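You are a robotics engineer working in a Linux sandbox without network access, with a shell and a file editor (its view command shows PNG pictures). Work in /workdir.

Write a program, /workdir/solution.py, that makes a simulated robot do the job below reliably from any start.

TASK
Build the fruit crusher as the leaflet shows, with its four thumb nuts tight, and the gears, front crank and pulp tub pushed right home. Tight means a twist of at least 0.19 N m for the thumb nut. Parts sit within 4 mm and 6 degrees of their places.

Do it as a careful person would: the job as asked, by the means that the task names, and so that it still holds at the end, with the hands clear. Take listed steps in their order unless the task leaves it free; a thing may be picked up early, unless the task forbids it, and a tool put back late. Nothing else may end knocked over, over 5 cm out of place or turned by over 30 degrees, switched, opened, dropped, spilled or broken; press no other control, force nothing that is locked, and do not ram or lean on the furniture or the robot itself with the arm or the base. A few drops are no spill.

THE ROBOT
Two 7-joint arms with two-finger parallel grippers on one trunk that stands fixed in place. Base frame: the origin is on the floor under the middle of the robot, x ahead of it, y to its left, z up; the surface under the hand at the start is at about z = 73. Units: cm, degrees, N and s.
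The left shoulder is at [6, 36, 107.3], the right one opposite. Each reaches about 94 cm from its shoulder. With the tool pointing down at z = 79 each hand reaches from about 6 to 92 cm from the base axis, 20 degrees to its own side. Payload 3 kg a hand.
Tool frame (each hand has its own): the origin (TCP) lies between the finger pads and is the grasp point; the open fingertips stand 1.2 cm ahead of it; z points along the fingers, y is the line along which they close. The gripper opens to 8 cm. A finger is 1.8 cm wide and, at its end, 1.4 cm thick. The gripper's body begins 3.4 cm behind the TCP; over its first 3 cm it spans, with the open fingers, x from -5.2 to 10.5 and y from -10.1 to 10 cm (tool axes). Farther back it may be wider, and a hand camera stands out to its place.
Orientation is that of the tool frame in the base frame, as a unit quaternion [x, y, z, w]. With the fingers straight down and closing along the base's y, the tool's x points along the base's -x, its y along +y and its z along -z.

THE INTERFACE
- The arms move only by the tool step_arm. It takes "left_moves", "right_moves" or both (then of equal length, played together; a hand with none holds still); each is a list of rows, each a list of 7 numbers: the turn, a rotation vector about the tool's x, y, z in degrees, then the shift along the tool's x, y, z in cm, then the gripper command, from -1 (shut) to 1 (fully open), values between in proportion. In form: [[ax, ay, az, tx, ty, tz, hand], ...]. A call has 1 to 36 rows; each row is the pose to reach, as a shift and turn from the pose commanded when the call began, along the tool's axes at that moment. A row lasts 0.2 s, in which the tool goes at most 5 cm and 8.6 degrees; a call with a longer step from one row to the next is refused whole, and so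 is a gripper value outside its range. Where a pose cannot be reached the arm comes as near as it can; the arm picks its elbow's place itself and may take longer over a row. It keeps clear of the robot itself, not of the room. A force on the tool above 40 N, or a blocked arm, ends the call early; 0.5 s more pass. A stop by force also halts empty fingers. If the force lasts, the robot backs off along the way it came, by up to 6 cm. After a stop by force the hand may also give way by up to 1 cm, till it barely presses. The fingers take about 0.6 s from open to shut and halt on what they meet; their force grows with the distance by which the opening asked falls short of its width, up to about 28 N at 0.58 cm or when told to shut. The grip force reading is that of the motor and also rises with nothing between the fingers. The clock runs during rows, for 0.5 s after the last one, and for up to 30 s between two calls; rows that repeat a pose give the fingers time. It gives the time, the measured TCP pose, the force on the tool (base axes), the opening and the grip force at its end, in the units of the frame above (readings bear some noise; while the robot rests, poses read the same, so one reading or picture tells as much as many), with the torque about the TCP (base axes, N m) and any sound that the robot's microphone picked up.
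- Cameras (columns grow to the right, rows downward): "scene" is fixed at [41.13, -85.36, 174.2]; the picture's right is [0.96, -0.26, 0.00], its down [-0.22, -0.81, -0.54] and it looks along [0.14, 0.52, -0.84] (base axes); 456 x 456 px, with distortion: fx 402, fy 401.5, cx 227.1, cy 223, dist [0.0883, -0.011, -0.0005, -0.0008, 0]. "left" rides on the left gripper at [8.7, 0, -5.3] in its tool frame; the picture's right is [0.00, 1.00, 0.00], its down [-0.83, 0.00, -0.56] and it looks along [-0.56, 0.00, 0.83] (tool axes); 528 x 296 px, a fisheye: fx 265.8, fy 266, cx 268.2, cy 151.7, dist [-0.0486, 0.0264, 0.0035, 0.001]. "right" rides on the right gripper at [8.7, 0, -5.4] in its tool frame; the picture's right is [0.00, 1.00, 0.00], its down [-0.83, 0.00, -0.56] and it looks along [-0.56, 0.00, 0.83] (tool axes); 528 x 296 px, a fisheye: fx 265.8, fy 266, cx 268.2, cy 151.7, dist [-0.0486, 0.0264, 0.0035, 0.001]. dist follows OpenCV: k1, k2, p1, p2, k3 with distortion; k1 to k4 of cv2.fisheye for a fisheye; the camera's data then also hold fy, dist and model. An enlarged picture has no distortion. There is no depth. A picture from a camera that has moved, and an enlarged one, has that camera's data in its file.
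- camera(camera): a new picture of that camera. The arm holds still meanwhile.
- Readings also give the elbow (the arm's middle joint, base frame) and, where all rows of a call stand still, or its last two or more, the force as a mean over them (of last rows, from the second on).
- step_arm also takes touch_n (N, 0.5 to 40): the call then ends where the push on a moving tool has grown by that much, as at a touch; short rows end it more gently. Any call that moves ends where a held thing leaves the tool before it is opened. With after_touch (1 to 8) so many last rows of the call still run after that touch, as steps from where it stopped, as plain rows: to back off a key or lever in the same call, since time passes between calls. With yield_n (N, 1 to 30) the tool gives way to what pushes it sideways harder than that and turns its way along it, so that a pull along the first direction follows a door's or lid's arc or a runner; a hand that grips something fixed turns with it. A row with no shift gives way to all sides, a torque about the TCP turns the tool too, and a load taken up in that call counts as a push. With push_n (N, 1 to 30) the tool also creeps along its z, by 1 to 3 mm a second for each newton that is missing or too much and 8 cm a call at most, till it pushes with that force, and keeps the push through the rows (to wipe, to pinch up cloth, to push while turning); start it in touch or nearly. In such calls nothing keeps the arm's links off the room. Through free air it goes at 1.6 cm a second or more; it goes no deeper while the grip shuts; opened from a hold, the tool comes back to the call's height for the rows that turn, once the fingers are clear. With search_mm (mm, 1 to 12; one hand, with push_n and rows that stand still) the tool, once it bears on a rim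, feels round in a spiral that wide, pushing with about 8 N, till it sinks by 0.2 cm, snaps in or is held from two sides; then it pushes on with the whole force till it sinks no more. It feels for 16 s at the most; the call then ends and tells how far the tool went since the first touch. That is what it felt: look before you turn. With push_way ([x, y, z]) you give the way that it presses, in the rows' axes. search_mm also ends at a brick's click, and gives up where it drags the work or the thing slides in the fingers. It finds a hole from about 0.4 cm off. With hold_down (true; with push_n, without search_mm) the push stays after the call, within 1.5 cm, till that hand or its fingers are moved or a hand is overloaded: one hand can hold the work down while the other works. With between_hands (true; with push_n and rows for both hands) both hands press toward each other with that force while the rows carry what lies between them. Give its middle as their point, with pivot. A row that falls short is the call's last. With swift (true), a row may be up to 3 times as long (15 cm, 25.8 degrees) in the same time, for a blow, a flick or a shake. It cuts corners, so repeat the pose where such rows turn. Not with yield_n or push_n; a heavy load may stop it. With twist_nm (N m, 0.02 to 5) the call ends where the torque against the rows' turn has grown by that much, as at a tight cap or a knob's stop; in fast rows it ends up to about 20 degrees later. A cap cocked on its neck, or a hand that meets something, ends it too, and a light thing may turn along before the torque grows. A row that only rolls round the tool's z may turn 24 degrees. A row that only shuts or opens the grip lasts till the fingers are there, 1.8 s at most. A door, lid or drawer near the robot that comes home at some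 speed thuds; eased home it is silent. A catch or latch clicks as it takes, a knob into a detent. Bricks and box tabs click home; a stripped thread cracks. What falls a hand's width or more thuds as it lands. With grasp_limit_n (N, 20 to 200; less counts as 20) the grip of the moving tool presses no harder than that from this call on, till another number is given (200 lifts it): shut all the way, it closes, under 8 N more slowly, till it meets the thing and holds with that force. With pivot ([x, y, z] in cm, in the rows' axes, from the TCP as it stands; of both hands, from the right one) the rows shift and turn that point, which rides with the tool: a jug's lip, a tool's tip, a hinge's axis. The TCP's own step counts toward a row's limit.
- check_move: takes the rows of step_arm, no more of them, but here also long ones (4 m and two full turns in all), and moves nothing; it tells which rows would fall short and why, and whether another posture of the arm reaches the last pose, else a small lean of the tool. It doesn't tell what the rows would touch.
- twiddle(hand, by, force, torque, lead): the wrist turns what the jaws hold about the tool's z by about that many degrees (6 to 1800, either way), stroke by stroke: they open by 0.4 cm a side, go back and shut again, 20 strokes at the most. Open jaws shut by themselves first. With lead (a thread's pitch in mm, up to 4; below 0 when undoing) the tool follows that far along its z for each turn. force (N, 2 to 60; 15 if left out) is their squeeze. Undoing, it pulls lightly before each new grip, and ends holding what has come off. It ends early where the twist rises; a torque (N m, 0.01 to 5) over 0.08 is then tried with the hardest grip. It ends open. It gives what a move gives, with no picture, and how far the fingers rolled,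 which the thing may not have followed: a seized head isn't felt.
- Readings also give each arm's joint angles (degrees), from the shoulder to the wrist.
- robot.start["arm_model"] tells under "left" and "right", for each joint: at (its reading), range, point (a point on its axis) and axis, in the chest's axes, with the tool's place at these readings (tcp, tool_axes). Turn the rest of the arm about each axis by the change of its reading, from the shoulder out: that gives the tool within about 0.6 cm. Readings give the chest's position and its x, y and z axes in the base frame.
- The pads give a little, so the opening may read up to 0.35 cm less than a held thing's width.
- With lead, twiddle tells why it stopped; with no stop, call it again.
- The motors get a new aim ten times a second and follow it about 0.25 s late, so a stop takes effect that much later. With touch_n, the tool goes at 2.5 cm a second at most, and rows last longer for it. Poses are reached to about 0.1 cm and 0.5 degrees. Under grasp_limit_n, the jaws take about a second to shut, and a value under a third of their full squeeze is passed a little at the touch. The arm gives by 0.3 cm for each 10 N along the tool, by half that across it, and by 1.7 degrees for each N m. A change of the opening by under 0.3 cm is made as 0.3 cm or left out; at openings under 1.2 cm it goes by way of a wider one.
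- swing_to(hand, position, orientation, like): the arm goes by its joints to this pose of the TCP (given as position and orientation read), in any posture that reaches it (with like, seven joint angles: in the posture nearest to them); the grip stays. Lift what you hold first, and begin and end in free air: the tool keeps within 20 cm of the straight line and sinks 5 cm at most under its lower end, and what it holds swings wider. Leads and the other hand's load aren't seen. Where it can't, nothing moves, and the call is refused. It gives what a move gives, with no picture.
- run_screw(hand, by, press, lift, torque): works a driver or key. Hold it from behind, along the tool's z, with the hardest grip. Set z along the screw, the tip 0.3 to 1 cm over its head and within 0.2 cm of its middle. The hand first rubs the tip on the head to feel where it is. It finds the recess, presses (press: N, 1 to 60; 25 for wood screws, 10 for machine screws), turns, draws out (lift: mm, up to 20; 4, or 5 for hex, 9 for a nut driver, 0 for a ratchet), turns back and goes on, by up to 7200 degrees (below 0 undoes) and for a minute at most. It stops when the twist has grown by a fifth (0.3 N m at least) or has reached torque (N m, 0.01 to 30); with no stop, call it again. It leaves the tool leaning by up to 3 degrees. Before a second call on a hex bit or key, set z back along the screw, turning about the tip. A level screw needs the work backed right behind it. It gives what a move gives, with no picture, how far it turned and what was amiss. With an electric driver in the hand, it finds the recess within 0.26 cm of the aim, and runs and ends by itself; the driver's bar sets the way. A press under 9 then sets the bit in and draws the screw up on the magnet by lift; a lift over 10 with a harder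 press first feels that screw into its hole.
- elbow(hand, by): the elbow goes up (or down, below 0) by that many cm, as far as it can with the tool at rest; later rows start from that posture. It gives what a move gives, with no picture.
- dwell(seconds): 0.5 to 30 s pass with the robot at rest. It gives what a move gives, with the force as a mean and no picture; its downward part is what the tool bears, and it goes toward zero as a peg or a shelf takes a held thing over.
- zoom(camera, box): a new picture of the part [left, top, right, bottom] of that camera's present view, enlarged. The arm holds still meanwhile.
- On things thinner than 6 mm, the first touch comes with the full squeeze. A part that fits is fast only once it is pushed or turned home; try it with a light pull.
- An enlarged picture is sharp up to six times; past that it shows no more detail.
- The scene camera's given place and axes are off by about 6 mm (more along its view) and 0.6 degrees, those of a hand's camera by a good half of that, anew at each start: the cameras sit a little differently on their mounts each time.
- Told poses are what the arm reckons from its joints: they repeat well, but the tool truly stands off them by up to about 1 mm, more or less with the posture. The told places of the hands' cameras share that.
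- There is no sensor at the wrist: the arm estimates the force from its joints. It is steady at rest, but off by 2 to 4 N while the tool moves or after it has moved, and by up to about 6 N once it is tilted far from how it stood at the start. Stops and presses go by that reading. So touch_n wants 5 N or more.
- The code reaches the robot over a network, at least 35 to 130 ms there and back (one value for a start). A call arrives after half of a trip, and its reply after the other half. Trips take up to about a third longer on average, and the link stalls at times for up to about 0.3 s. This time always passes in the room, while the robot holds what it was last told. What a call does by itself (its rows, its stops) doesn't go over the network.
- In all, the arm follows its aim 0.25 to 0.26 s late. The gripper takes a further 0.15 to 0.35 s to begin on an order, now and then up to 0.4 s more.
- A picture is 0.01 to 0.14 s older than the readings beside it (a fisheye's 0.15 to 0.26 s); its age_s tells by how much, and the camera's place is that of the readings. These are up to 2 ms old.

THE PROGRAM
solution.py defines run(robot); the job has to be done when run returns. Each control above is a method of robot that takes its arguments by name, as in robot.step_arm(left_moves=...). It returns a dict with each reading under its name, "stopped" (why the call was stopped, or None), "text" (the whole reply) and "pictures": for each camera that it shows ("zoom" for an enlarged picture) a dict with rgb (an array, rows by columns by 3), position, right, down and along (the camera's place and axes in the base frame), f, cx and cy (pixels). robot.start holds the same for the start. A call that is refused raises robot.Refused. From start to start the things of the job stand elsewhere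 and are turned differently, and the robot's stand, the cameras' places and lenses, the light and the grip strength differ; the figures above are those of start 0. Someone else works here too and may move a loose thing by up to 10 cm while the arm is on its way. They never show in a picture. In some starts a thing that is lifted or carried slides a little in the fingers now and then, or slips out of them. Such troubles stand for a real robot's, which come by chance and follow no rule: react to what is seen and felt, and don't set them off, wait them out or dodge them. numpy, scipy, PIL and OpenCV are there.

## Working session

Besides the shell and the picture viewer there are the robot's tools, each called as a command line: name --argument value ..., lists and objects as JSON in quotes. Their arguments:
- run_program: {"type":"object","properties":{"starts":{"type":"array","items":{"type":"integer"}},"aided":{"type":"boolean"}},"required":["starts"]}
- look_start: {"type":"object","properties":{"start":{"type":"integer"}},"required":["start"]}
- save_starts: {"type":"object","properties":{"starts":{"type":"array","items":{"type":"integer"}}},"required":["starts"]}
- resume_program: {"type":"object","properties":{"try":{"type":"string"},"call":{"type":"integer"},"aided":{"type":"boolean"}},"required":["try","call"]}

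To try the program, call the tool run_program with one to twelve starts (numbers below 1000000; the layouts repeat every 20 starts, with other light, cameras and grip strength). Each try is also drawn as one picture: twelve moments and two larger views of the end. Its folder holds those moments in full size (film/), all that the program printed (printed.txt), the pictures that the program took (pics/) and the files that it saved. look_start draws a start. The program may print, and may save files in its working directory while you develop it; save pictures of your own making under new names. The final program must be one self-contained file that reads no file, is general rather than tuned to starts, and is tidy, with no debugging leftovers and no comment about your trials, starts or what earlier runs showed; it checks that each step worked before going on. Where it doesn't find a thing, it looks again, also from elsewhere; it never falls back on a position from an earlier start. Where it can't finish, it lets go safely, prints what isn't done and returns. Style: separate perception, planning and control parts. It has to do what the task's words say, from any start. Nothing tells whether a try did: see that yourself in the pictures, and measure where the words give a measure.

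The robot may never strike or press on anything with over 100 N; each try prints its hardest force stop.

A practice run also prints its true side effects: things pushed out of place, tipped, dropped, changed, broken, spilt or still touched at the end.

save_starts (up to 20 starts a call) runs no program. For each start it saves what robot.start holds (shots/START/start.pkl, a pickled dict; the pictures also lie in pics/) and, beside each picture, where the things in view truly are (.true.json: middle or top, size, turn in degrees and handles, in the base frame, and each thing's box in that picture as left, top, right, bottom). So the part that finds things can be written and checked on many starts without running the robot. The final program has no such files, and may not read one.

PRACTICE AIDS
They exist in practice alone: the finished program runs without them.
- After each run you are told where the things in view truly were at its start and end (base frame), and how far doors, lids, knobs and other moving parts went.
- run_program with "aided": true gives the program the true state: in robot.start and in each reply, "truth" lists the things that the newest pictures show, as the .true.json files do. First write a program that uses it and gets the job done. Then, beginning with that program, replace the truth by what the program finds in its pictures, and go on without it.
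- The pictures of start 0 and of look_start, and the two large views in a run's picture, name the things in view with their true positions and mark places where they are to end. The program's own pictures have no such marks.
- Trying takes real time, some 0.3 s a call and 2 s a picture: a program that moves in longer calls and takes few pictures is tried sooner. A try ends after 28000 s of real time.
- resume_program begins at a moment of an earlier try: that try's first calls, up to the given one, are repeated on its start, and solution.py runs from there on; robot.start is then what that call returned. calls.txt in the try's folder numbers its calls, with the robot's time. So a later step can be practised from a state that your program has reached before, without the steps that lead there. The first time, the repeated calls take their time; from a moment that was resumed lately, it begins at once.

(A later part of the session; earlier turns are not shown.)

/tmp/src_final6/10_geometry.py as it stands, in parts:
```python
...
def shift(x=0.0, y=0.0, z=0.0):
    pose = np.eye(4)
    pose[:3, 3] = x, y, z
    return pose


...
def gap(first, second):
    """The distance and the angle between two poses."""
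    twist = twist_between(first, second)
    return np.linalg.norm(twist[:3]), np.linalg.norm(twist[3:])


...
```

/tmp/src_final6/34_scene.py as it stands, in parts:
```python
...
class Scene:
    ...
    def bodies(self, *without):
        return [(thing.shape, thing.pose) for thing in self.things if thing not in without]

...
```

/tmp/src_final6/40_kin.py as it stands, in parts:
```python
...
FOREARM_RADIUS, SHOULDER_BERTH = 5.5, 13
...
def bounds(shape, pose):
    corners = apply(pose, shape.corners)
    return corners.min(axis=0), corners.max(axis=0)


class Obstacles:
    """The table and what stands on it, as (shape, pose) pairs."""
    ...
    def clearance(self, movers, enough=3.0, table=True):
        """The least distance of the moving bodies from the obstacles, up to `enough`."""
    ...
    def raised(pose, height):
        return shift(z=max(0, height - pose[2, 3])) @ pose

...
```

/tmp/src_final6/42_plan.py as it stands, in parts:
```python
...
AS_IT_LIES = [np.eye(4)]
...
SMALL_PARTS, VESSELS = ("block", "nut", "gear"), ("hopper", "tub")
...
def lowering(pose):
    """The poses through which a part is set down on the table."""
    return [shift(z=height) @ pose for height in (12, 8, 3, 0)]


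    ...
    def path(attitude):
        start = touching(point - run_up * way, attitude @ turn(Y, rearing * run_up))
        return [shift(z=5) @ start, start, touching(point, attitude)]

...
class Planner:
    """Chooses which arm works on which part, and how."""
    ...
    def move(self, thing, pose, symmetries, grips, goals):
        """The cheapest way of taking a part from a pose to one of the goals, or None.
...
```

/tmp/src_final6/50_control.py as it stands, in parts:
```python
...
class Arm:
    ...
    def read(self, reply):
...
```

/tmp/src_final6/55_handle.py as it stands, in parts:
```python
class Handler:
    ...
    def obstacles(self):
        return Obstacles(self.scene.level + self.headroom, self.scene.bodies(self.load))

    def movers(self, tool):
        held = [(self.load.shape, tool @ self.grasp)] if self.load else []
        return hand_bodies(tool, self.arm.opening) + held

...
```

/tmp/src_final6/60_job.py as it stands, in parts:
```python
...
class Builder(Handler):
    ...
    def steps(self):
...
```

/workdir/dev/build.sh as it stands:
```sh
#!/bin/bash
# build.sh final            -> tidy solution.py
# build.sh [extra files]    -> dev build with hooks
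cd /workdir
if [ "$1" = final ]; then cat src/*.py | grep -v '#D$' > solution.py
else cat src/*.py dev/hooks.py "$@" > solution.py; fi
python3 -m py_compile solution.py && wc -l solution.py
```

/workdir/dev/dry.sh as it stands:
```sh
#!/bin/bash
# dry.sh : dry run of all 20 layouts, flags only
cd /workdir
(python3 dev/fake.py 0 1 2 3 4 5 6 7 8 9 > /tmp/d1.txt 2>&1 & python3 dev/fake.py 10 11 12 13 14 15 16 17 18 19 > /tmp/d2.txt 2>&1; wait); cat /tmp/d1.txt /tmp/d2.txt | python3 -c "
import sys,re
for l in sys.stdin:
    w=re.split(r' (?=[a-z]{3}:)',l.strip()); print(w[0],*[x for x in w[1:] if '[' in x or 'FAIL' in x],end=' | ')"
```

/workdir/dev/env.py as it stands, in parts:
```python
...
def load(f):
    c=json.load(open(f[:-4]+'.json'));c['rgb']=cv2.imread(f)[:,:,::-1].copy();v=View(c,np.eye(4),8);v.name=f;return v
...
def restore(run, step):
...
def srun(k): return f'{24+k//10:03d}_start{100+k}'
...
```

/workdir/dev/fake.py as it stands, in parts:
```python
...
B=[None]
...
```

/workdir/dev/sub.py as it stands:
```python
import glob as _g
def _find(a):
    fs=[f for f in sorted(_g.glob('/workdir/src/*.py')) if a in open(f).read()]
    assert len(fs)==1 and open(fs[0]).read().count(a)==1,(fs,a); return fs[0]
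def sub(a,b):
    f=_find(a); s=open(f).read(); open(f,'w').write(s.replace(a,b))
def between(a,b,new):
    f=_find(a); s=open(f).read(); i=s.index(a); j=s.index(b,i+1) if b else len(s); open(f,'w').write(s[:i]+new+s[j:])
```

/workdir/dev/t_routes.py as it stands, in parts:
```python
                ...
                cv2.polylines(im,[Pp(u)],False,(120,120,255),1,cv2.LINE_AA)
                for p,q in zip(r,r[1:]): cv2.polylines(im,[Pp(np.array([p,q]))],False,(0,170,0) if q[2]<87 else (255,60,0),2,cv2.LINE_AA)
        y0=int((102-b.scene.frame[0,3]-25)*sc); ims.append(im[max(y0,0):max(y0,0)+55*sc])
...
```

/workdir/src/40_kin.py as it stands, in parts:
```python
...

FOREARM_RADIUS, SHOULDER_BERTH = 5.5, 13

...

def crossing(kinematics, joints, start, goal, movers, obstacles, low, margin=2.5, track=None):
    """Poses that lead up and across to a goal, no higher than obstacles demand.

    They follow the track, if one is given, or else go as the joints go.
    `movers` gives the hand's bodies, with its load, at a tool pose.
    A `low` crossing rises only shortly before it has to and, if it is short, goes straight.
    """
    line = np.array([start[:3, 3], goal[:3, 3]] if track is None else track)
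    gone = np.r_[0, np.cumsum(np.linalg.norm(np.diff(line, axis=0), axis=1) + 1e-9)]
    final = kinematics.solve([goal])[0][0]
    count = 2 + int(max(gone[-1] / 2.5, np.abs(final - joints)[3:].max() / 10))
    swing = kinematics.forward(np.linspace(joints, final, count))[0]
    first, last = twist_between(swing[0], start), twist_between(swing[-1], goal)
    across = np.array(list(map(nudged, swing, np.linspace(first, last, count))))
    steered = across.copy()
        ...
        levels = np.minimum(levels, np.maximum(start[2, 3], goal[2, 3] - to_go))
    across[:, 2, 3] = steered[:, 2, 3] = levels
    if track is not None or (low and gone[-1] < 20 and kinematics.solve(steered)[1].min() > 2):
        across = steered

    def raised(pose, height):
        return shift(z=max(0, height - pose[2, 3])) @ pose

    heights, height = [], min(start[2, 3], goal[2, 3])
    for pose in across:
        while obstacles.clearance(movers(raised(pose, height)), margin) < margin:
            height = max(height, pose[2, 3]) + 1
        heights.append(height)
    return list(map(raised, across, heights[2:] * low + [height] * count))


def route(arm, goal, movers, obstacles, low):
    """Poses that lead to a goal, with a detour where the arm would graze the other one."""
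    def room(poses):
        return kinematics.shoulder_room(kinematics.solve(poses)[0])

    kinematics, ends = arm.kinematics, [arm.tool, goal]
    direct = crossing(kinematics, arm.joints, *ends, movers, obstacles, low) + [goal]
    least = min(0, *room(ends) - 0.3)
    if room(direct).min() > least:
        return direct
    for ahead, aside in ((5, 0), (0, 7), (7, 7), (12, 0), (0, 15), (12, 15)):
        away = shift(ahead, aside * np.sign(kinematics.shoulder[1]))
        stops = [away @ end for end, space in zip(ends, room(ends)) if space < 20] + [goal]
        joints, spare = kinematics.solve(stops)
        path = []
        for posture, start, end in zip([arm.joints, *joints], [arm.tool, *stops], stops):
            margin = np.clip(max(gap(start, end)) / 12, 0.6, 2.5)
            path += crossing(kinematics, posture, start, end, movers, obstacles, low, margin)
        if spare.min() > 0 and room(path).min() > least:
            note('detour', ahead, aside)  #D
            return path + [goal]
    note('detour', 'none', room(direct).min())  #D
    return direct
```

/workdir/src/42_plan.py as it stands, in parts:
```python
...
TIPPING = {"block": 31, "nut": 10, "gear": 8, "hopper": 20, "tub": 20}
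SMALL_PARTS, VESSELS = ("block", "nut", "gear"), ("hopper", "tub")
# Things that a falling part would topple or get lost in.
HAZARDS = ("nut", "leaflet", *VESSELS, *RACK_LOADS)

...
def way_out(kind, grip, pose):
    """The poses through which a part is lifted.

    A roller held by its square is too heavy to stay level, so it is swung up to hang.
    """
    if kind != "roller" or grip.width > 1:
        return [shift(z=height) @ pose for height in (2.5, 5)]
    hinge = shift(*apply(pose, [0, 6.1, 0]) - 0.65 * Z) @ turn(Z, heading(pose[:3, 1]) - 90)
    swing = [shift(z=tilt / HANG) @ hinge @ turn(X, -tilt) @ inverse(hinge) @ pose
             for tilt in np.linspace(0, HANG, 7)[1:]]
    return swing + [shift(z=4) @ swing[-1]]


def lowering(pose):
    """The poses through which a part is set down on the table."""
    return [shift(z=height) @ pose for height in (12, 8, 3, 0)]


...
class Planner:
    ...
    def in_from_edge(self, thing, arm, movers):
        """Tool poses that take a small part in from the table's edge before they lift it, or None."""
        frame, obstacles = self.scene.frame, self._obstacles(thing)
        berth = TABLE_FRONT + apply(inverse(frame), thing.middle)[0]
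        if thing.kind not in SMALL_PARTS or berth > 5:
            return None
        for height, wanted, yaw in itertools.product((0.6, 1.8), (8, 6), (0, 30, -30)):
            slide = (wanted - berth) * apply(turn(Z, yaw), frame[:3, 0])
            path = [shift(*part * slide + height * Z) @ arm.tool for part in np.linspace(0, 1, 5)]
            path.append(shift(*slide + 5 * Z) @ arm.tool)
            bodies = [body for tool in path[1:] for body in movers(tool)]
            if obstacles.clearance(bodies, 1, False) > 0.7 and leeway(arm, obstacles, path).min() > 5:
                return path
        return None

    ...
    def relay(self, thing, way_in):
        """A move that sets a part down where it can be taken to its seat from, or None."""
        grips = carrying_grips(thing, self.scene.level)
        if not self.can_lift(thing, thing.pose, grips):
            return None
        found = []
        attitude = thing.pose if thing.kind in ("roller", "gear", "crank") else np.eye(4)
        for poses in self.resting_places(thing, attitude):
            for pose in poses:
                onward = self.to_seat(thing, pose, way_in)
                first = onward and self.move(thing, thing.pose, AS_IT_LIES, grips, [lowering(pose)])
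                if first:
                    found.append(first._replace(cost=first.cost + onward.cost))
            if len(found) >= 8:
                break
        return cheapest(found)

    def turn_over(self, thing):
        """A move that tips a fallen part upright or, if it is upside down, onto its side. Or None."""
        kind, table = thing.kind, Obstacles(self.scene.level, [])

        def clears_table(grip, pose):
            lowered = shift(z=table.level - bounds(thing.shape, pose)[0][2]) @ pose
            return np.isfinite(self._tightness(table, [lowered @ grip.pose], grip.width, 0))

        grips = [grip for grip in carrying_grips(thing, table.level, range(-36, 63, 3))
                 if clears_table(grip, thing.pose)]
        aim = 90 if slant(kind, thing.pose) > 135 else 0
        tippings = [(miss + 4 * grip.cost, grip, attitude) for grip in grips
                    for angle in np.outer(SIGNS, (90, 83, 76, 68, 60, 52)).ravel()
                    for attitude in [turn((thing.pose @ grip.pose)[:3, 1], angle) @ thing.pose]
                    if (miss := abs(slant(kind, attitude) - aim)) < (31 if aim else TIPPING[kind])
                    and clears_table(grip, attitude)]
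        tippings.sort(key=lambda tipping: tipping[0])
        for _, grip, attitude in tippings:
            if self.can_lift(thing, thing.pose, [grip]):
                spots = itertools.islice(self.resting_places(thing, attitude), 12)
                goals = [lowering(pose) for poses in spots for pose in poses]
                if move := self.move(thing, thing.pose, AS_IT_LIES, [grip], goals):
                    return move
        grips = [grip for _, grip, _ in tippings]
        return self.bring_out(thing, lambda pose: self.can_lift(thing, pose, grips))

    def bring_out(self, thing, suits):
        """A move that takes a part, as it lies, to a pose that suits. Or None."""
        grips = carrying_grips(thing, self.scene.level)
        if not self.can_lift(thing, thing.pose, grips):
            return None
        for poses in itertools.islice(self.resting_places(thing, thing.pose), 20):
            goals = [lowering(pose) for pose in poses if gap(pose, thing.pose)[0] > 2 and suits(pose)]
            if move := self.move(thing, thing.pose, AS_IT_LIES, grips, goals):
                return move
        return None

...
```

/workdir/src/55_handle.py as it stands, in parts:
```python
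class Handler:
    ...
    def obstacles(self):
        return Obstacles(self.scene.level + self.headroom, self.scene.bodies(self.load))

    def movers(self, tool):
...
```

```bash
cd /workdir && grep -n '"gear rack"' -B1 -A4 src/20_models.py | head -40; python3 - <<'EOF'
import sys; sys.path.insert(0,'dev')
from sub import *
sub('''SMALL_PARTS, VESSELS = ("block", "nut", "gear"), ("hopper", "tub")
''','''SMALL_PARTS, VESSELS = ("block", "nut", "gear"), ("hopper", "tub")
LOW_CARRY = 4  # A small part bounces far if it falls, so it is lifted only just over its like.
''')
sub('''        return [shift(z=height) @ pose for height in (2.5, 5)]
''','''        return [shift(z=height) @ pose for height in (2, LOW_CARRY if kind in SMALL_PARTS else 5)]
''')
sub('''def lowering(pose):
    """The poses through which a part is set down on the table."""
    return [shift(z=height) @ pose for height in (12, 8, 3, 0)]
''','''def lowering(kind, pose):
    """The poses through which a part is set down on the table."""
    heights = (LOW_CARRY, 2, 0) if kind in SMALL_PARTS else (12, 8, 3, 0)
    return [shift(z=height) @ pose for height in heights]
''')
sub('''                first = onward and self.move(thing, thing.pose, AS_IT_LIES, grips, [lowering(pose)])
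''','''                goals = [lowering(thing.kind, pose)]
                first = onward and self.move(thing, thing.pose, AS_IT_LIES, grips, goals)
''')
sub('''goals = [lowering(pose) for poses in spots for pose in poses]''','''goals = [lowering(kind, pose) for poses in spots for pose in poses]''')
sub('''            goals = [lowering(pose) for pose in poses if gap(pose, thing.pose)[0] > 2 and suits(pose)]
''','''            goals = [lowering(thing.kind, pose) for pose in poses
                     if gap(pose, thing.pose)[0] > 2 and suits(pose)]
''')
sub('''path.append(shift(*slide + 5 * Z) @ arm.tool)''','''path.append(shift(*slide + LOW_CARRY * Z) @ arm.tool)''')
sub('''        return Obstacles(self.scene.level + self.headroom, self.scene.bodies(self.load))
''','''        """What the hand keeps clear of on its way. The headroom allows for things not known."""
        low = self.load and self.load.kind in SMALL_PARTS
        headroom = LOW_CARRY - BERTH - 0.3 if low else self.headroom
        return Obstacles(self.scene.level + headroom, self.scene.bodies(self.load))
''')
sub('''FOREARM_RADIUS, SHOULDER_BERTH = 5.5, 13''','''FOREARM_RADIUS, BERTH, SHOULDER_BERTH = 5.5, 2.5, 13''')
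sub('''obstacles, low, margin=2.5, track=None):''','''obstacles, low, margin=BERTH, track=None):''')
sub('''np.clip(max(gap(start, end)) / 12, 0.6, 2.5)''','''np.clip(max(gap(start, end)) / 12, 0.6, BERTH)''')
EOF
sed -i 's/if q\[2\]<87/if q[2]<82/' dev/t_routes.py
(python3 dev/t_routes.py 15 8 11 > /tmp/r1.txt 2>&1 & python3 dev/t_routes.py 19 2 12 > /tmp/r2.txt 2>&1; wait); cat /tmp/r1.txt /tmp/r2.txt
python3 - <<'EOF'
import cv2,numpy as np
ims=[cv2.imread(f'/tmp/rt_{k:02d}.png') for k in (15,8,11,19)]
cv2.imwrite('/workdir/view/a.png',np.vstack(ims))
EOF
```

```text
174-          "hopper": hopper_shape(), "tub": tub_shape(), "roller rack": roller_rack_shape(),
175:          "gear rack": gear_rack_shape(), "leaflet": leaflet_shape()}
176-SHAFT, BORE, PAD = Shape(shaft_solids(-BODY_Y), step=0.07), bore_shape(), pad_shape()
177-FINGER, PALM, WRIST = finger_shape(), palm_shape(), wrist_shape()
178-RACK_LOADS = {
179-    "roller rack": [("roller", shift(side * 4.22, 0, 3.65) @ turn(Y, side * 7.5))
180-                    for side in SIGNS],
181:    "gear rack": [("gear", shift(0, side * 2.7, 4.07) @ turn(Y, -15)) for side in SIGNS]}
182-# For things that look much the same after a half-turn, the parts that tell their ends apart.
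183-TELLTALES = {"tub": Shape([TUB_HANDLE]),
184-             "roller rack": Shape([apply(place, SHAFT.solids[1])
185-                                   for _, place in RACK_LOADS["roller rack"]], step=0.15)}
186:COUNTS = {"leaflet": 1, "roller rack": 1, "gear rack": 1, "hopper": 1, "tub": 1, "bar": 2,
187-          "crank": 1, "block": 4, "nut": 4, "roller": 2, "gear": 2}
188-# The attitudes in which a thing may come to lie after a fall.
189-RESTS = dict.fromkeys(COUNTS, [np.eye(4)]) | {
190-    "block": [np.eye(4), turn(X, 90), turn(Y, 90), turn(X, 180)],
15 bL12.4>9.1 bR9.7>8.7 bR19.3>13.2 bL18.0>18.0 nR8.8>7.8 nR9.3>7.2 nR17.4>9.5 nR13.4>8.2 gR7.9>5.3 gR8.5>6.9 cpu 1.1 bar[unreach 4/15] bar[jump j5 82] bar[jump j5 68]
8 bL9.5>7.3 bR9.2>5.8 bL18.0>10.8 bR18.2>12.2 nR11.5>8.1 nR6.5>5.8 nR19.6>13.2 nR12.5>8.4 gR8.6>5.4 gR10.1>7.6 cpu 1.1
11 bL14.0>8.3 bR6.6>5.7 bL4.8>4.4 bR18.1>12.3 bR3.5>3.4 bR17.6>11.5 nR11.3>7.6 nR5.7>5.7 nL14.1>8.6 nL8.8>8.4 gR9.3>5.8 gR10.2>7.9 cpu 1.2
19 bR12.2>7.9 bR7.8>5.5 bR18.6>13.7 bR17.2>10.6 nR11.4>8.3 nR7.8>5.6 nR17.8>12.5 nR16.0>8.1 gR6.0>5.3 gR7.3>6.7 cpu 1.1
2 bR8.1>5.7 bR4.9>4.9 bL18.7>10.9 bL2.3>2.1 bL18.0>12.3 nR6.0>5.1 nL3.7>3.7 nL26.7>9.2 nR18.1>10.5 gR10.5>7.8 gR12.6>12.6 cpu 1.1
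12 bR9.0>6.3 bR6.9>5.4 bR7.8>5.8 bL9.8>5.6 bR17.3>7.5 nR8.7>6.1 nR8.3>7.6 nR22.4>12.6 nR21.6>11.6 gR16.9>10.4 gR6.4>4.8 gR10.0>7.6 cpu 1.1
```

View /workdir/view/a.png

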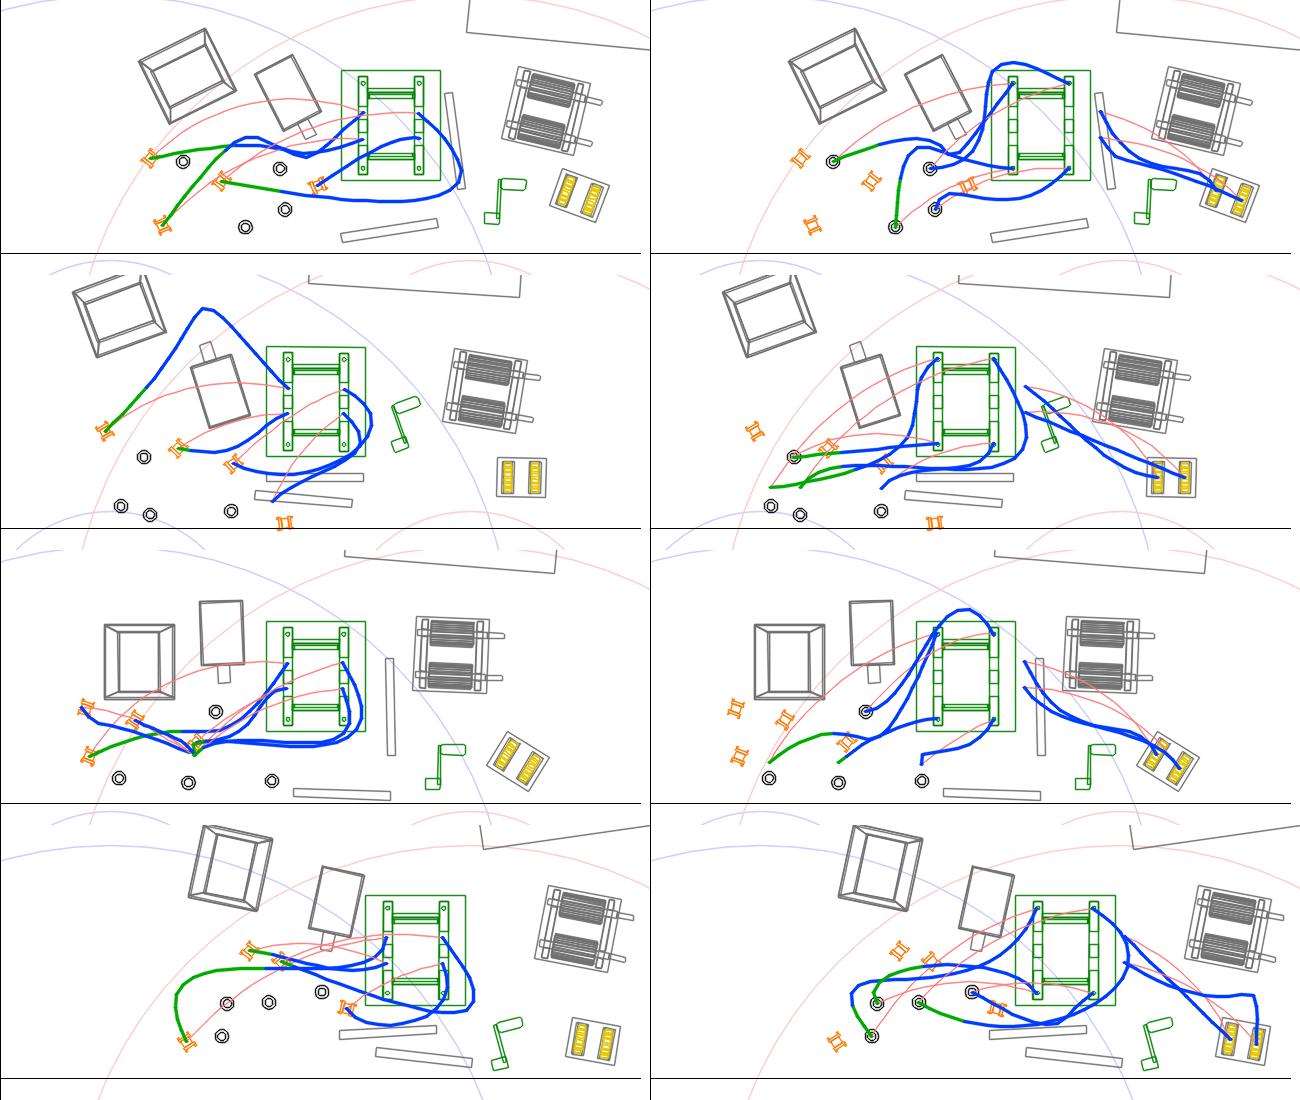

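```bash
cd /workdir && cat > dev/t_r3.py <<'EOF'
"""Heights over the table of the bottom of carried small parts along their routes."""
__name__='x'; exec(open('/workdir/dev/fake.py').read())
_cr=Planner.carrying_route
def cr(p,thing,arm,goal,movers,ob):
    r=_cr(p,thing,arm,goal,movers,ob)
    if thing.kind in SMALL_PARTS and np.linalg.norm((goal-arm.tool)[:2,3])>6:
        print(' ',thing.kind[0],arm.side[0].upper(),' '.join('%.0f'%(bounds(*movers(t)[-1])[0][2]-p.scene.level) for t in [arm.tool,*r]))
    return r
Planner.carrying_route=cr
for k in map(int,sys.argv[1:]):
    b=restore(srun(k),1); b.__class__=Dry; B[0]=b; b.extra=[]; print(k)
    for n,(name,f,*a) in list(enumerate(b.steps()))[1:15]:
        try: f(*a)
        except Setback as e: print('FAIL',e); b.load=None
EOF
(python3 dev/t_r3.py 11 > /tmp/r1.txt 2>&1 & python3 dev/t_r3.py 19 > /tmp/r2.txt 2>&1; wait); cat /tmp/r1.txt /tmp/r2.txt; grep -n "def hand_bodies" -A10 src/20_models.py;  grep -n "def palm_shape" -A22 src/20_models.py
```

```text
11
  b L 4 4 6 6 6 6 6 6 6 6 9 12 13 13 15 16 16 16 18 18 18 15
  b R 4 6 9 9 10 12 16 17 18 18 18 18 15
  b L 4 11 11 11 11 11 11 11 11 11 11 11 4
  b R 4 6 6 6 9 11 11 14 15 15 15 15 16 18 18 18 18 18 18 18 18 18 18 15
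  b R 4 11 11 11 11 10 10 10 10 10 10 10 11 11 11 11 4
  b R 4 6 6 7 9 14 15 15 15 15 15 18 18 18 18 18 18 18 18 15
  n R 4 4 4 4 4 4 4 4 8 10 11 12 12 15 15 17 17 18 18 18 18 18 17
  n R 4 4 4 10 11 11 12 14 16 18 18 18 18 17
  n L 4 5 13 13 13 15 17 20 20 20 20 20 20 20 20 20 20 20 17
  n L 4 12 16 17 17 17 18 18 18 18 17
  g R 5 5 5 5 5 5 5 7 8 8 9 11 14 15 15 15 10
  g R 5 5 5 5 5 5 5 5 5 7 11 11 11 14 15 15 15 10
19
  b R 4 4 4 4 4 4 4 4 6 6 6 6 6 6 7 7 10 13 13 15 17 17 18 18 18 15
  b R 4 6 6 6 7 10 12 13 13 15 18 18 18 18 15
  b R 4 6 6 10 12 13 16 18 18 18 18 18 18 18 18 18 18 18 18 18 18 18 18 18 18 15
  b R 4 13 15 15 15 15 17 18 18 18 18 18 18 18 15
  n R 4 4 4 4 4 6 6 6 6 6 6 6 6 9 10 12 12 14 16 17 18 18 18 18 17
  n R 4 4 4 4 4 4 4 4 6 10 12 12 14 16 18 18 18 18 17
  n R 4 4 4 4 5 5 6 12 12 12 13 13 17 18 18 18 18 18 18 18 18 18 18 18 18 18 18 17
  n R 4 12 13 13 14 14 16 16 16 16 18 18 18 18 17
  g R 5 5 5 5 5 5 6 8 8 9 11 15 15 15 10
  g R 5 5 5 5 5 5 5 5 5 5 7 11 11 11 15 15 15 10
200:def hand_bodies(tool, opening):
201-    """The hand as (shape, pose) pairs."""
202-    return [(FINGER, tool @ shift(y=opening / 2)),
203-            (FINGER, tool @ turn(Z, 180) @ shift(y=opening / 2)), (PALM, tool), (WRIST, tool)]
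159:def palm_shape():
160-    front = [box(x, y, (-3.4,)) for x, y in ((1.7, 10.1), (2.1, 5))]
161-    back = [box(x, y, (-8, -10.3)) for x, y in ((1.6, 10.45), (2.3, 8.8), (3.2, 4))]
162-    return Shape([np.vstack(front + back)], step=0.8)
163-
164-
165-def wrist_shape():
166-    """The wrist, and the camera and plug that stand out from it, in the tool's frame."""
167-    return Shape([box((6.9, 10.8), 1.5, (-4.6, -8.7)), box((3, 8), 1, (-7, -11)),
168-                  box((-5.2, -2.5), 2.2, (-4.1, -8.4)), box(4, 8.8, (-11.5, -15)),
169-                  lathe((4.2, -10.3), (4.8, -11.3), (5.5, -19), (5.5, -29), sides=12)], step=0.8)
170-
171-
172-SHAPES = {"frame": frame_shape(), "block": block_shape(), "roller": roller_shape(),
173-          "bar": bar_shape(), "nut": nut_shape(), "gear": gear_shape(), "crank": crank_shape(),
174-          "hopper": hopper_shape(), "tub": tub_shape(), "roller rack": roller_rack_shape(),
175-          "gear rack": gear_rack_shape(), "leaflet": leaflet_shape()}
176-SHAFT, BORE, PAD = Shape(shaft_solids(-BODY_Y), step=0.07), bore_shape(), pad_shape()
177-FINGER, PALM, WRIST = finger_shape(), palm_shape(), wrist_shape()
178-RACK_LOADS = {
179-    "roller rack": [("roller", shift(side * 4.22, 0, 3.65) @ turn(Y, side * 7.5))
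180-                    for side in SIGNS],
181-    "gear rack": [("gear", shift(0, side * 2.7, 4.07) @ turn(Y, -15)) for side in SIGNS]}
```

```bash
cd /workdir && python3 - <<'EOF'
import sys; sys.path.insert(0,'dev')
from sub import *
sub('''    heights, height = [], min(start[2, 3], goal[2, 3])
    for pose in across:
        while obstacles.clearance(movers(raised(pose, height)), margin) < margin:
            height = max(height, pose[2, 3]) + 1
        heights.append(height)
    return list(map(raised, across, heights[2:] * low + [height] * count))
''','''    heights, height = [], min(start[2, 3], goal[2, 3])
    for pose in across:
        height -= 0 if track is None else 2
        while obstacles.clearance(movers(raised(pose, height)), margin) < margin:
            height = max(height, pose[2, 3]) + 1
        heights.append(height)
    ahead = 2 if low else count
    return [raised(pose, max(heights[max(k - 1, 0):k + ahead + 1])) for k, pose in enumerate(across)]
''')
sub('''    They follow the track, if one is given, or else go as the joints go.
    `movers` gives the hand's bodies, with its load, at a tool pose.
    A `low` crossing rises only shortly before it has to and, if it is short, goes straight.
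''','''    They go as the joints go. `movers` gives the hand's bodies, with its load, at a tool pose.
    A `low` crossing rises only shortly before it has to and, if it is short, goes straight.
    Given a `track`, it follows that, and sinks again behind an obstacle.
''')
EOF
(python3 dev/t_r3.py 11 > /tmp/r1.txt 2>&1 & python3 dev/t_r3.py 2 > /tmp/r2.txt 2>&1; wait); cat /tmp/r1.txt /tmp/r2.txt
```

```text
11
  b L 4 4 6 6 6 6 6 6 6 6 9 12 13 13 15 16 16 16 18 18 18 15
  b R 4 6 9 9 10 12 16 17 18 18 18 18 15
  b L 4 11 11 11 11 10 8 8 8 7 7 7 6 4
  b R 4 6 6 6 9 11 11 14 15 15 15 15 16 18 18 18 18 18 18 18 18 18 18 15
  b R 4 11 11 9 7 5 5 5 5 6 6 6 7 6 6 6 4
  b R 4 6 6 7 9 14 15 15 15 15 15 18 18 18 18 18 18 18 18 15
  n R 4 4 4 4 4 4 4 4 8 10 11 12 12 15 15 17 17 18 18 18 18 18 17
  n R 4 4 4 10 11 11 12 14 16 18 18 18 18 17
  n L 4 5 13 13 13 15 17 20 20 20 20 20 20 20 18 18 18 18 17
  n L 4 12 16 17 17 17 18 18 18 18 17
  g R 5 5 5 5 5 5 5 7 8 8 9 11 14 15 15 15 10
  g R 5 5 5 5 5 5 5 5 5 7 11 11 11 14 15 15 15 10
2
  b R 4 6 6 6 6 6 6 6 6 10 10 12 12 15 18 18 18 18 15
  b R 4 4 4 6 6 7 10 12 12 15 18 18 18 18 15
  b L 4 4 4 4 10 10 13 13 15 17 18 18 18 18 18 18 18 16 18 18 18 18 18 18 18 15
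  b L 4 9 9 7 7 7 7 5 4 4 4
  b L 4 4 4 7 7 10 10 12 13 16 18 18 18 18 18 18 18 18 18 18 18 18 18 15
  n R 4 4 4 4 4 4 4 7 10 11 11 12 14 16 18 18 18 18 17
  n L 4 11 13 15 18 18 18 18 18 17
  n L 4 13 13 14 14 14 14 14 18 20 20 20 20 20 20 18 18 18 18 18 17
  n R 4 4 4 4 4 4 4 4 4 10 11 13 13 13 15 17 18 18 18 18 18 18 18 18 17
  g R 5 5 5 5 6 6 6 6 6 11 11 11 15 15 15 15 15 15 10
  g R 5 5 5 5 5 7 7 7 7 7 9 9 11 15 15 15 10
```

```bash
cd /workdir && time dev/dry.sh; echo; head -c 1500 dev/t_fallen3.py
```

```text
0 39s | 1 28s | 2 45s | 3 36s blo:R-0.3,[edge 2.3+5.7] | 4 40s blo:R0.6,[edge 2.9+5.1] | 5 43s | 6 36s nut:R0.9,[edge 2.9+5.1] | 7 45s dow:[hit -0.1@0/8] | 8 31s blo:R1.9,[edge 1.0+4.3] nut:R-3.7,[edge 4.3+3.7] nut:R-3.0,[edge 2.6+5.4] nut:R-1.2,[edge 3.3+4.7] | 9 36s blo:L-1.4,[edge 3.2+0.0] blo:R2.8,[edge 4.6+3.4] nut:R-1.5,[edge 3.8+4.2] | 10 57s nut:R-3.4,[edge 3.2+4.8] | 11 50s nut:R-3.8,[edge 4.8+3.2] nut:R-2.3,[edge 4.0+4.0] nut:L-0.2,[edge 4.7+3.3] | 12 48s dow:[hit -0.1@0/8] | 13 35s blo:R1.6,[edge 1.7+0.0] bar:R10.0,[jump j5 77],[jump j5 66] | 14 44s | 15 41s bar:R0.7>,R4.4~,[unreach 4/15],[jump j5 82],[jump j5 68],R-0.9 | 16 37s nut:R-3.7,[edge 3.1+4.9] nut:R-1.6,[edge 4.9+3.1] | 17 46s | 18 45s blo:R-0.9,[edge 3.7+4.3] bar:L0.9>,sL0.9,L5.9,[det 5 0] tub:L1.9,[det 0 7],sL1.6 | 19 28s | 
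# long parts fallen beside the frame: t_fallen3.py SEED N
import sys
_a=sys.argv[1:]; __name__='x'
exec(open('/workdir/dev/fake.py').read())
seed=int(_a[0]); rng=np.random.default_rng(seed)
def place(b,t,att):
    ob=Obstacles(b.scene.level,b.scene.bodies(t))
    while True:
        p=b.scene.frame@shift(rng.uniform(-16,8),rng.uniform(-22,-10))@turn(Z,rng.uniform(0,360))@shift(z=-bounds(t.shape,att)[0][2])@att@shift(*-t.shape.middle*[1,1,0])
        if 0.02<ob.clearance([(t.shape,p)],3,False)<1.5: return p
ims=[]
for k in rng.choice(20,int(_a[1]),replace=False):
  for n,kind,atts in ((6,'roller',RESTS['roller'][:1]),(14,'gear',RESTS['gear'][::3]),(15,'crank',RESTS['crank'])):
    b=upto(k,n)
    for ai,att in enumerate(atts):
        B[0]=b; b.extra=[]
        saved=[(t,t.pose,t.fitted) for t in b.scene.things]; sa=[(a,a.tool,a.joints) for a in (b.left,b.right)]; arm=b.arm
        t=b.scene.loose(kind)[0]
        t.pose=p=place(b,t,att); OUT.clear(); name,f,*a=b.steps()[n]; t0=time.time(); im=topmap(b,[(t.shape,p,(255,0,255))],f'{k} {kind} {ai}')
        st=pickle.dumps((k,n,kind,p))
        try: f(*a)
        except Setback as e:
            OUT.append(f'FAIL({e})'); b.load=None; ims.append(im); open(f'/tmp/case_{seed}_{k}_{kind}{ai}.pkl','wb').write(st)
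        print(k,kind,ai,apply(inverse(b.scene.frame)@p,t.shape.middle).round(0),f'{time.time()-t0:.0f}s',','.join(OUT),flush=True)
        for t,p,fi in saved: t.pose,t.fitted=p,fi
        for a,tl,j in sa: a.tool,a.joints=t
real	7m12.373s
user	13m25.215s
sys	0m0.385s
```

```bash
cd /workdir && cat dev/t_fallen.py | head -40; (timeout 500 python3 dev/t_fallen.py 1 4 > /tmp/f1.txt 2>&1 & timeout 500 python3 dev/t_fallen.py 2 4 > /tmp/f2.txt 2>&1; wait); cat /tmp/f1.txt /tmp/f2.txt | cut -c1-150
```

```text
__name__='x'
exec(open('/workdir/dev/fake.py').read())
rng=np.random.default_rng(int(sys.argv[1]))
for k in rng.choice(20,4,replace=False):
  for n,kind,atts in ((4,'block',RESTS['block'][1:]),(12,'nut',RESTS['nut'][1:]),(14,'gear',RESTS['gear'][:1])):
    b0=upto(k,n); import copy
    for ai,att in enumerate(atts):
        b=b0; B[0]=b
        saved=[(t,t.pose,t.fitted) for t in b.scene.things]; sa=[(a,a.tool,a.joints) for a in (b.left,b.right)]; arm=b.arm
        t=b.scene.loose(kind)[0]
        ob=Obstacles(b.scene.level,b.scene.bodies(t))
        while True:
            p=b.scene.frame@shift(rng.uniform(-20,20),rng.uniform(-30,25))@turn(Z,rng.uniform(0,360))@shift(z=-bounds(t.shape,att)[0][2])@att
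            if ob.clearance([(t.shape,p)],1,False)>0.1 and np.abs(apply(inverse(b.scene.frame),p[:3,3])[:2]).max()>11: break
        t.pose=p; OUT.clear(); name,f,*a=b.steps()[n]; t0=time.time()
        try: f(*a)
        except Setback as e: OUT.append(f'FAIL({e})'); b.load=None
        print(k,kind,ai,apply(inverse(b.scene.frame),p[:3,3]).round(0),f'{time.time()-t0:.0f}s',','.join(OUT),flush=True)
        for t,p,fi in saved: t.pose,t.fitted=p,fi
        for a,tl,j in sa: a.tool,a.joints=tl,j
        b.arm=arm
14 block 0 [ 12. -13.   1.] 5s R6.1~,(30),R4.3
14 block 1 [-9. 16.  2.] 4s R5.8~,(14),R-1.6
14 block 2 [13.  8.  1.] 15s L6.4~,(112),L1.5~,R5.2~,(30),L0.5
14 nut 0 [-12.  14.   1.] 6s L1.2~,L5.1~,R-0.9
14 nut 1 [-17.  17.   2.] 9s L4.4~,(104),L1.1~,R5.0~,(8),R-0.9
14 gear 0 [15. -4.  3.] 10s R5.1~,R1.6,sR1.7
9 block 0 [-20.   6.   1.] 4s R5.8~,(7),R-1.9
9 block 1 [ 13. -14.   2.] 8s R1.2~,L4.9~,(30),R4.5
9 block 2 [ 6. 14.  1.] 12s L6.2~,(120),L4.0~,(14),R-2.6
9 nut 0 [-14.  -3.   1.] 4s L5.7~,L-1.6
9 nut 1 [16.  6.  2.] 8s R4.7~,(112),L5.8~,(8),L-1.6
9 gear 0 [ 11. -18.   3.] 3s R5.1,sR1.7
19 block 0 [ -5. -13.   1.] 10s R1.7~,R4.7~,(7),R1.9
19 block 1 [-13.  -8.   2.] 16s L1.5>,R1.1~,L4.2~,(14),R1.7
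19 block 2 [  2. -19.   1.] 9s R6.3~,(112),R5.6~,(14),R1.7
19 nut 0 [-10. -16.   1.] 5s R5.0~,R0.4
19 nut 1 [-10.  12.   2.] 7s L5.2~,(112),R3.9~,R0.5
19 gear 0 [-15.  -9.   3.] 2s R6.7,sR1.7
8 block 0 [13. 10.  1.] 5s L5.9~,(22),R-1.7
8 block 1 [-12. -15.   2.] 3s L5.4~,(30),R3.9
8 block 2 [11. 13.  1.] 10s L5.9~,(120),L4.8~,(14),R-1.7
8 nut 0 [-11. -23.   1.] 3s L5.8~,R3.9,[det none -6],[shoulder -5.9]
8 nut 1 [ 11. -14.   2.] 5s R4.0~,(104),R4.0~,R3.4
8 gear 0 [-15.  10.   3.] 3s L2.6,sR1.7
5 block 0 [-18. -15.   1.] 4s L4.6~,(14),R0.4
5 block 1 [  2. -22.   2.] 7s R2.7~,R3.4~,[jump j5 64],[jump j5 71],(22),L0.2
5 block 2 [19.  8.  1.] 7s R5.0~,[unreach 3/17],(104),L4.4~,(14),R0.7
5 nut 0 [-13. -11.   1.] 8s L2.7~,R3.9~,R-1.7
5 nut 1 [17. -4.  2.] 11s R5.4~,(112),L5.8~,(8),L-0.5
5 gear 0 [15.  7.  3.] 3s R4.7,sR1.7
14 block 0 [16.  4.  1.] 10s L1.8~,L4.6~,(22),L0.6
14 block 1 [  1. -18.   2.] 7s R1.3~,R5.1~,(22),R5.7
14 block 2 [16. 16.  1.] 13s L5.6~,(104),L1.5~,L5.2~,(22),R0.2
14 nut 0 [19.  3.  1.] 7s R2.2~,R4.2~,R-0.9
14 nut 1 [ -4. -19.   2.] 9s R5.8~,(104),L1.2~,R4.6~,R-0.9
14 gear 0 [-19.  16.   3.] 2s R1.7,sR1.7
2 block 0 [ 0. 22.  1.] 3s R5.7~,(7),L-0.3
2 block 1 [17. 13.  2.] 7s L1.2~,L4.5~,(14),R-0.7
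2 block 2 [ -2. -12.   1.] 23s R1.7>,L5.0~,(112),R4.9~,(14),L-0.4
2 nut 0 [-20. -22.   1.] 5s L5.7~,L-0.4
2 nut 1 [-9. 20.  2.] 5s L5.5~,(104),R4.0~,R-0.9
2 gear 0 [-18. -19.   3.] 2s L6.1,sR1.7
4 block 0 [ 11. -27.   1.] 14s R0.3>,R5.4~,(22),L0.5
4 block 1 [19.  4.  2.] 5s R7.3~,(30),R0.7
4 block 2 [-2. 14.  1.] 11s L5.1~,(120),L4.8~,(14),R0.7
4 nut 0 [ 2. 14.  1.] 10s L0.2>,L4.0~,R-0.6
4 nut 1 [19.  3.  2.] 18s R5.3~,(120),L1.1~,L5.1~,R-0.5
4 gear 0 [-18.  19.   3.] 2s R1.7,sR1.7
```

```bash
cd /workdir && dev/build.sh final && grep -n "note(\|show(\|#D" solution.py; awk 'length>104' solution.py | head; python3 -c "import ast;ast.parse(open('solution.py').read())" && cp solution.py dev/final_7.py && rm -rf /tmp/src_final7 && cp -r src /tmp/src_final7
```

```text
2625 solution.py
```

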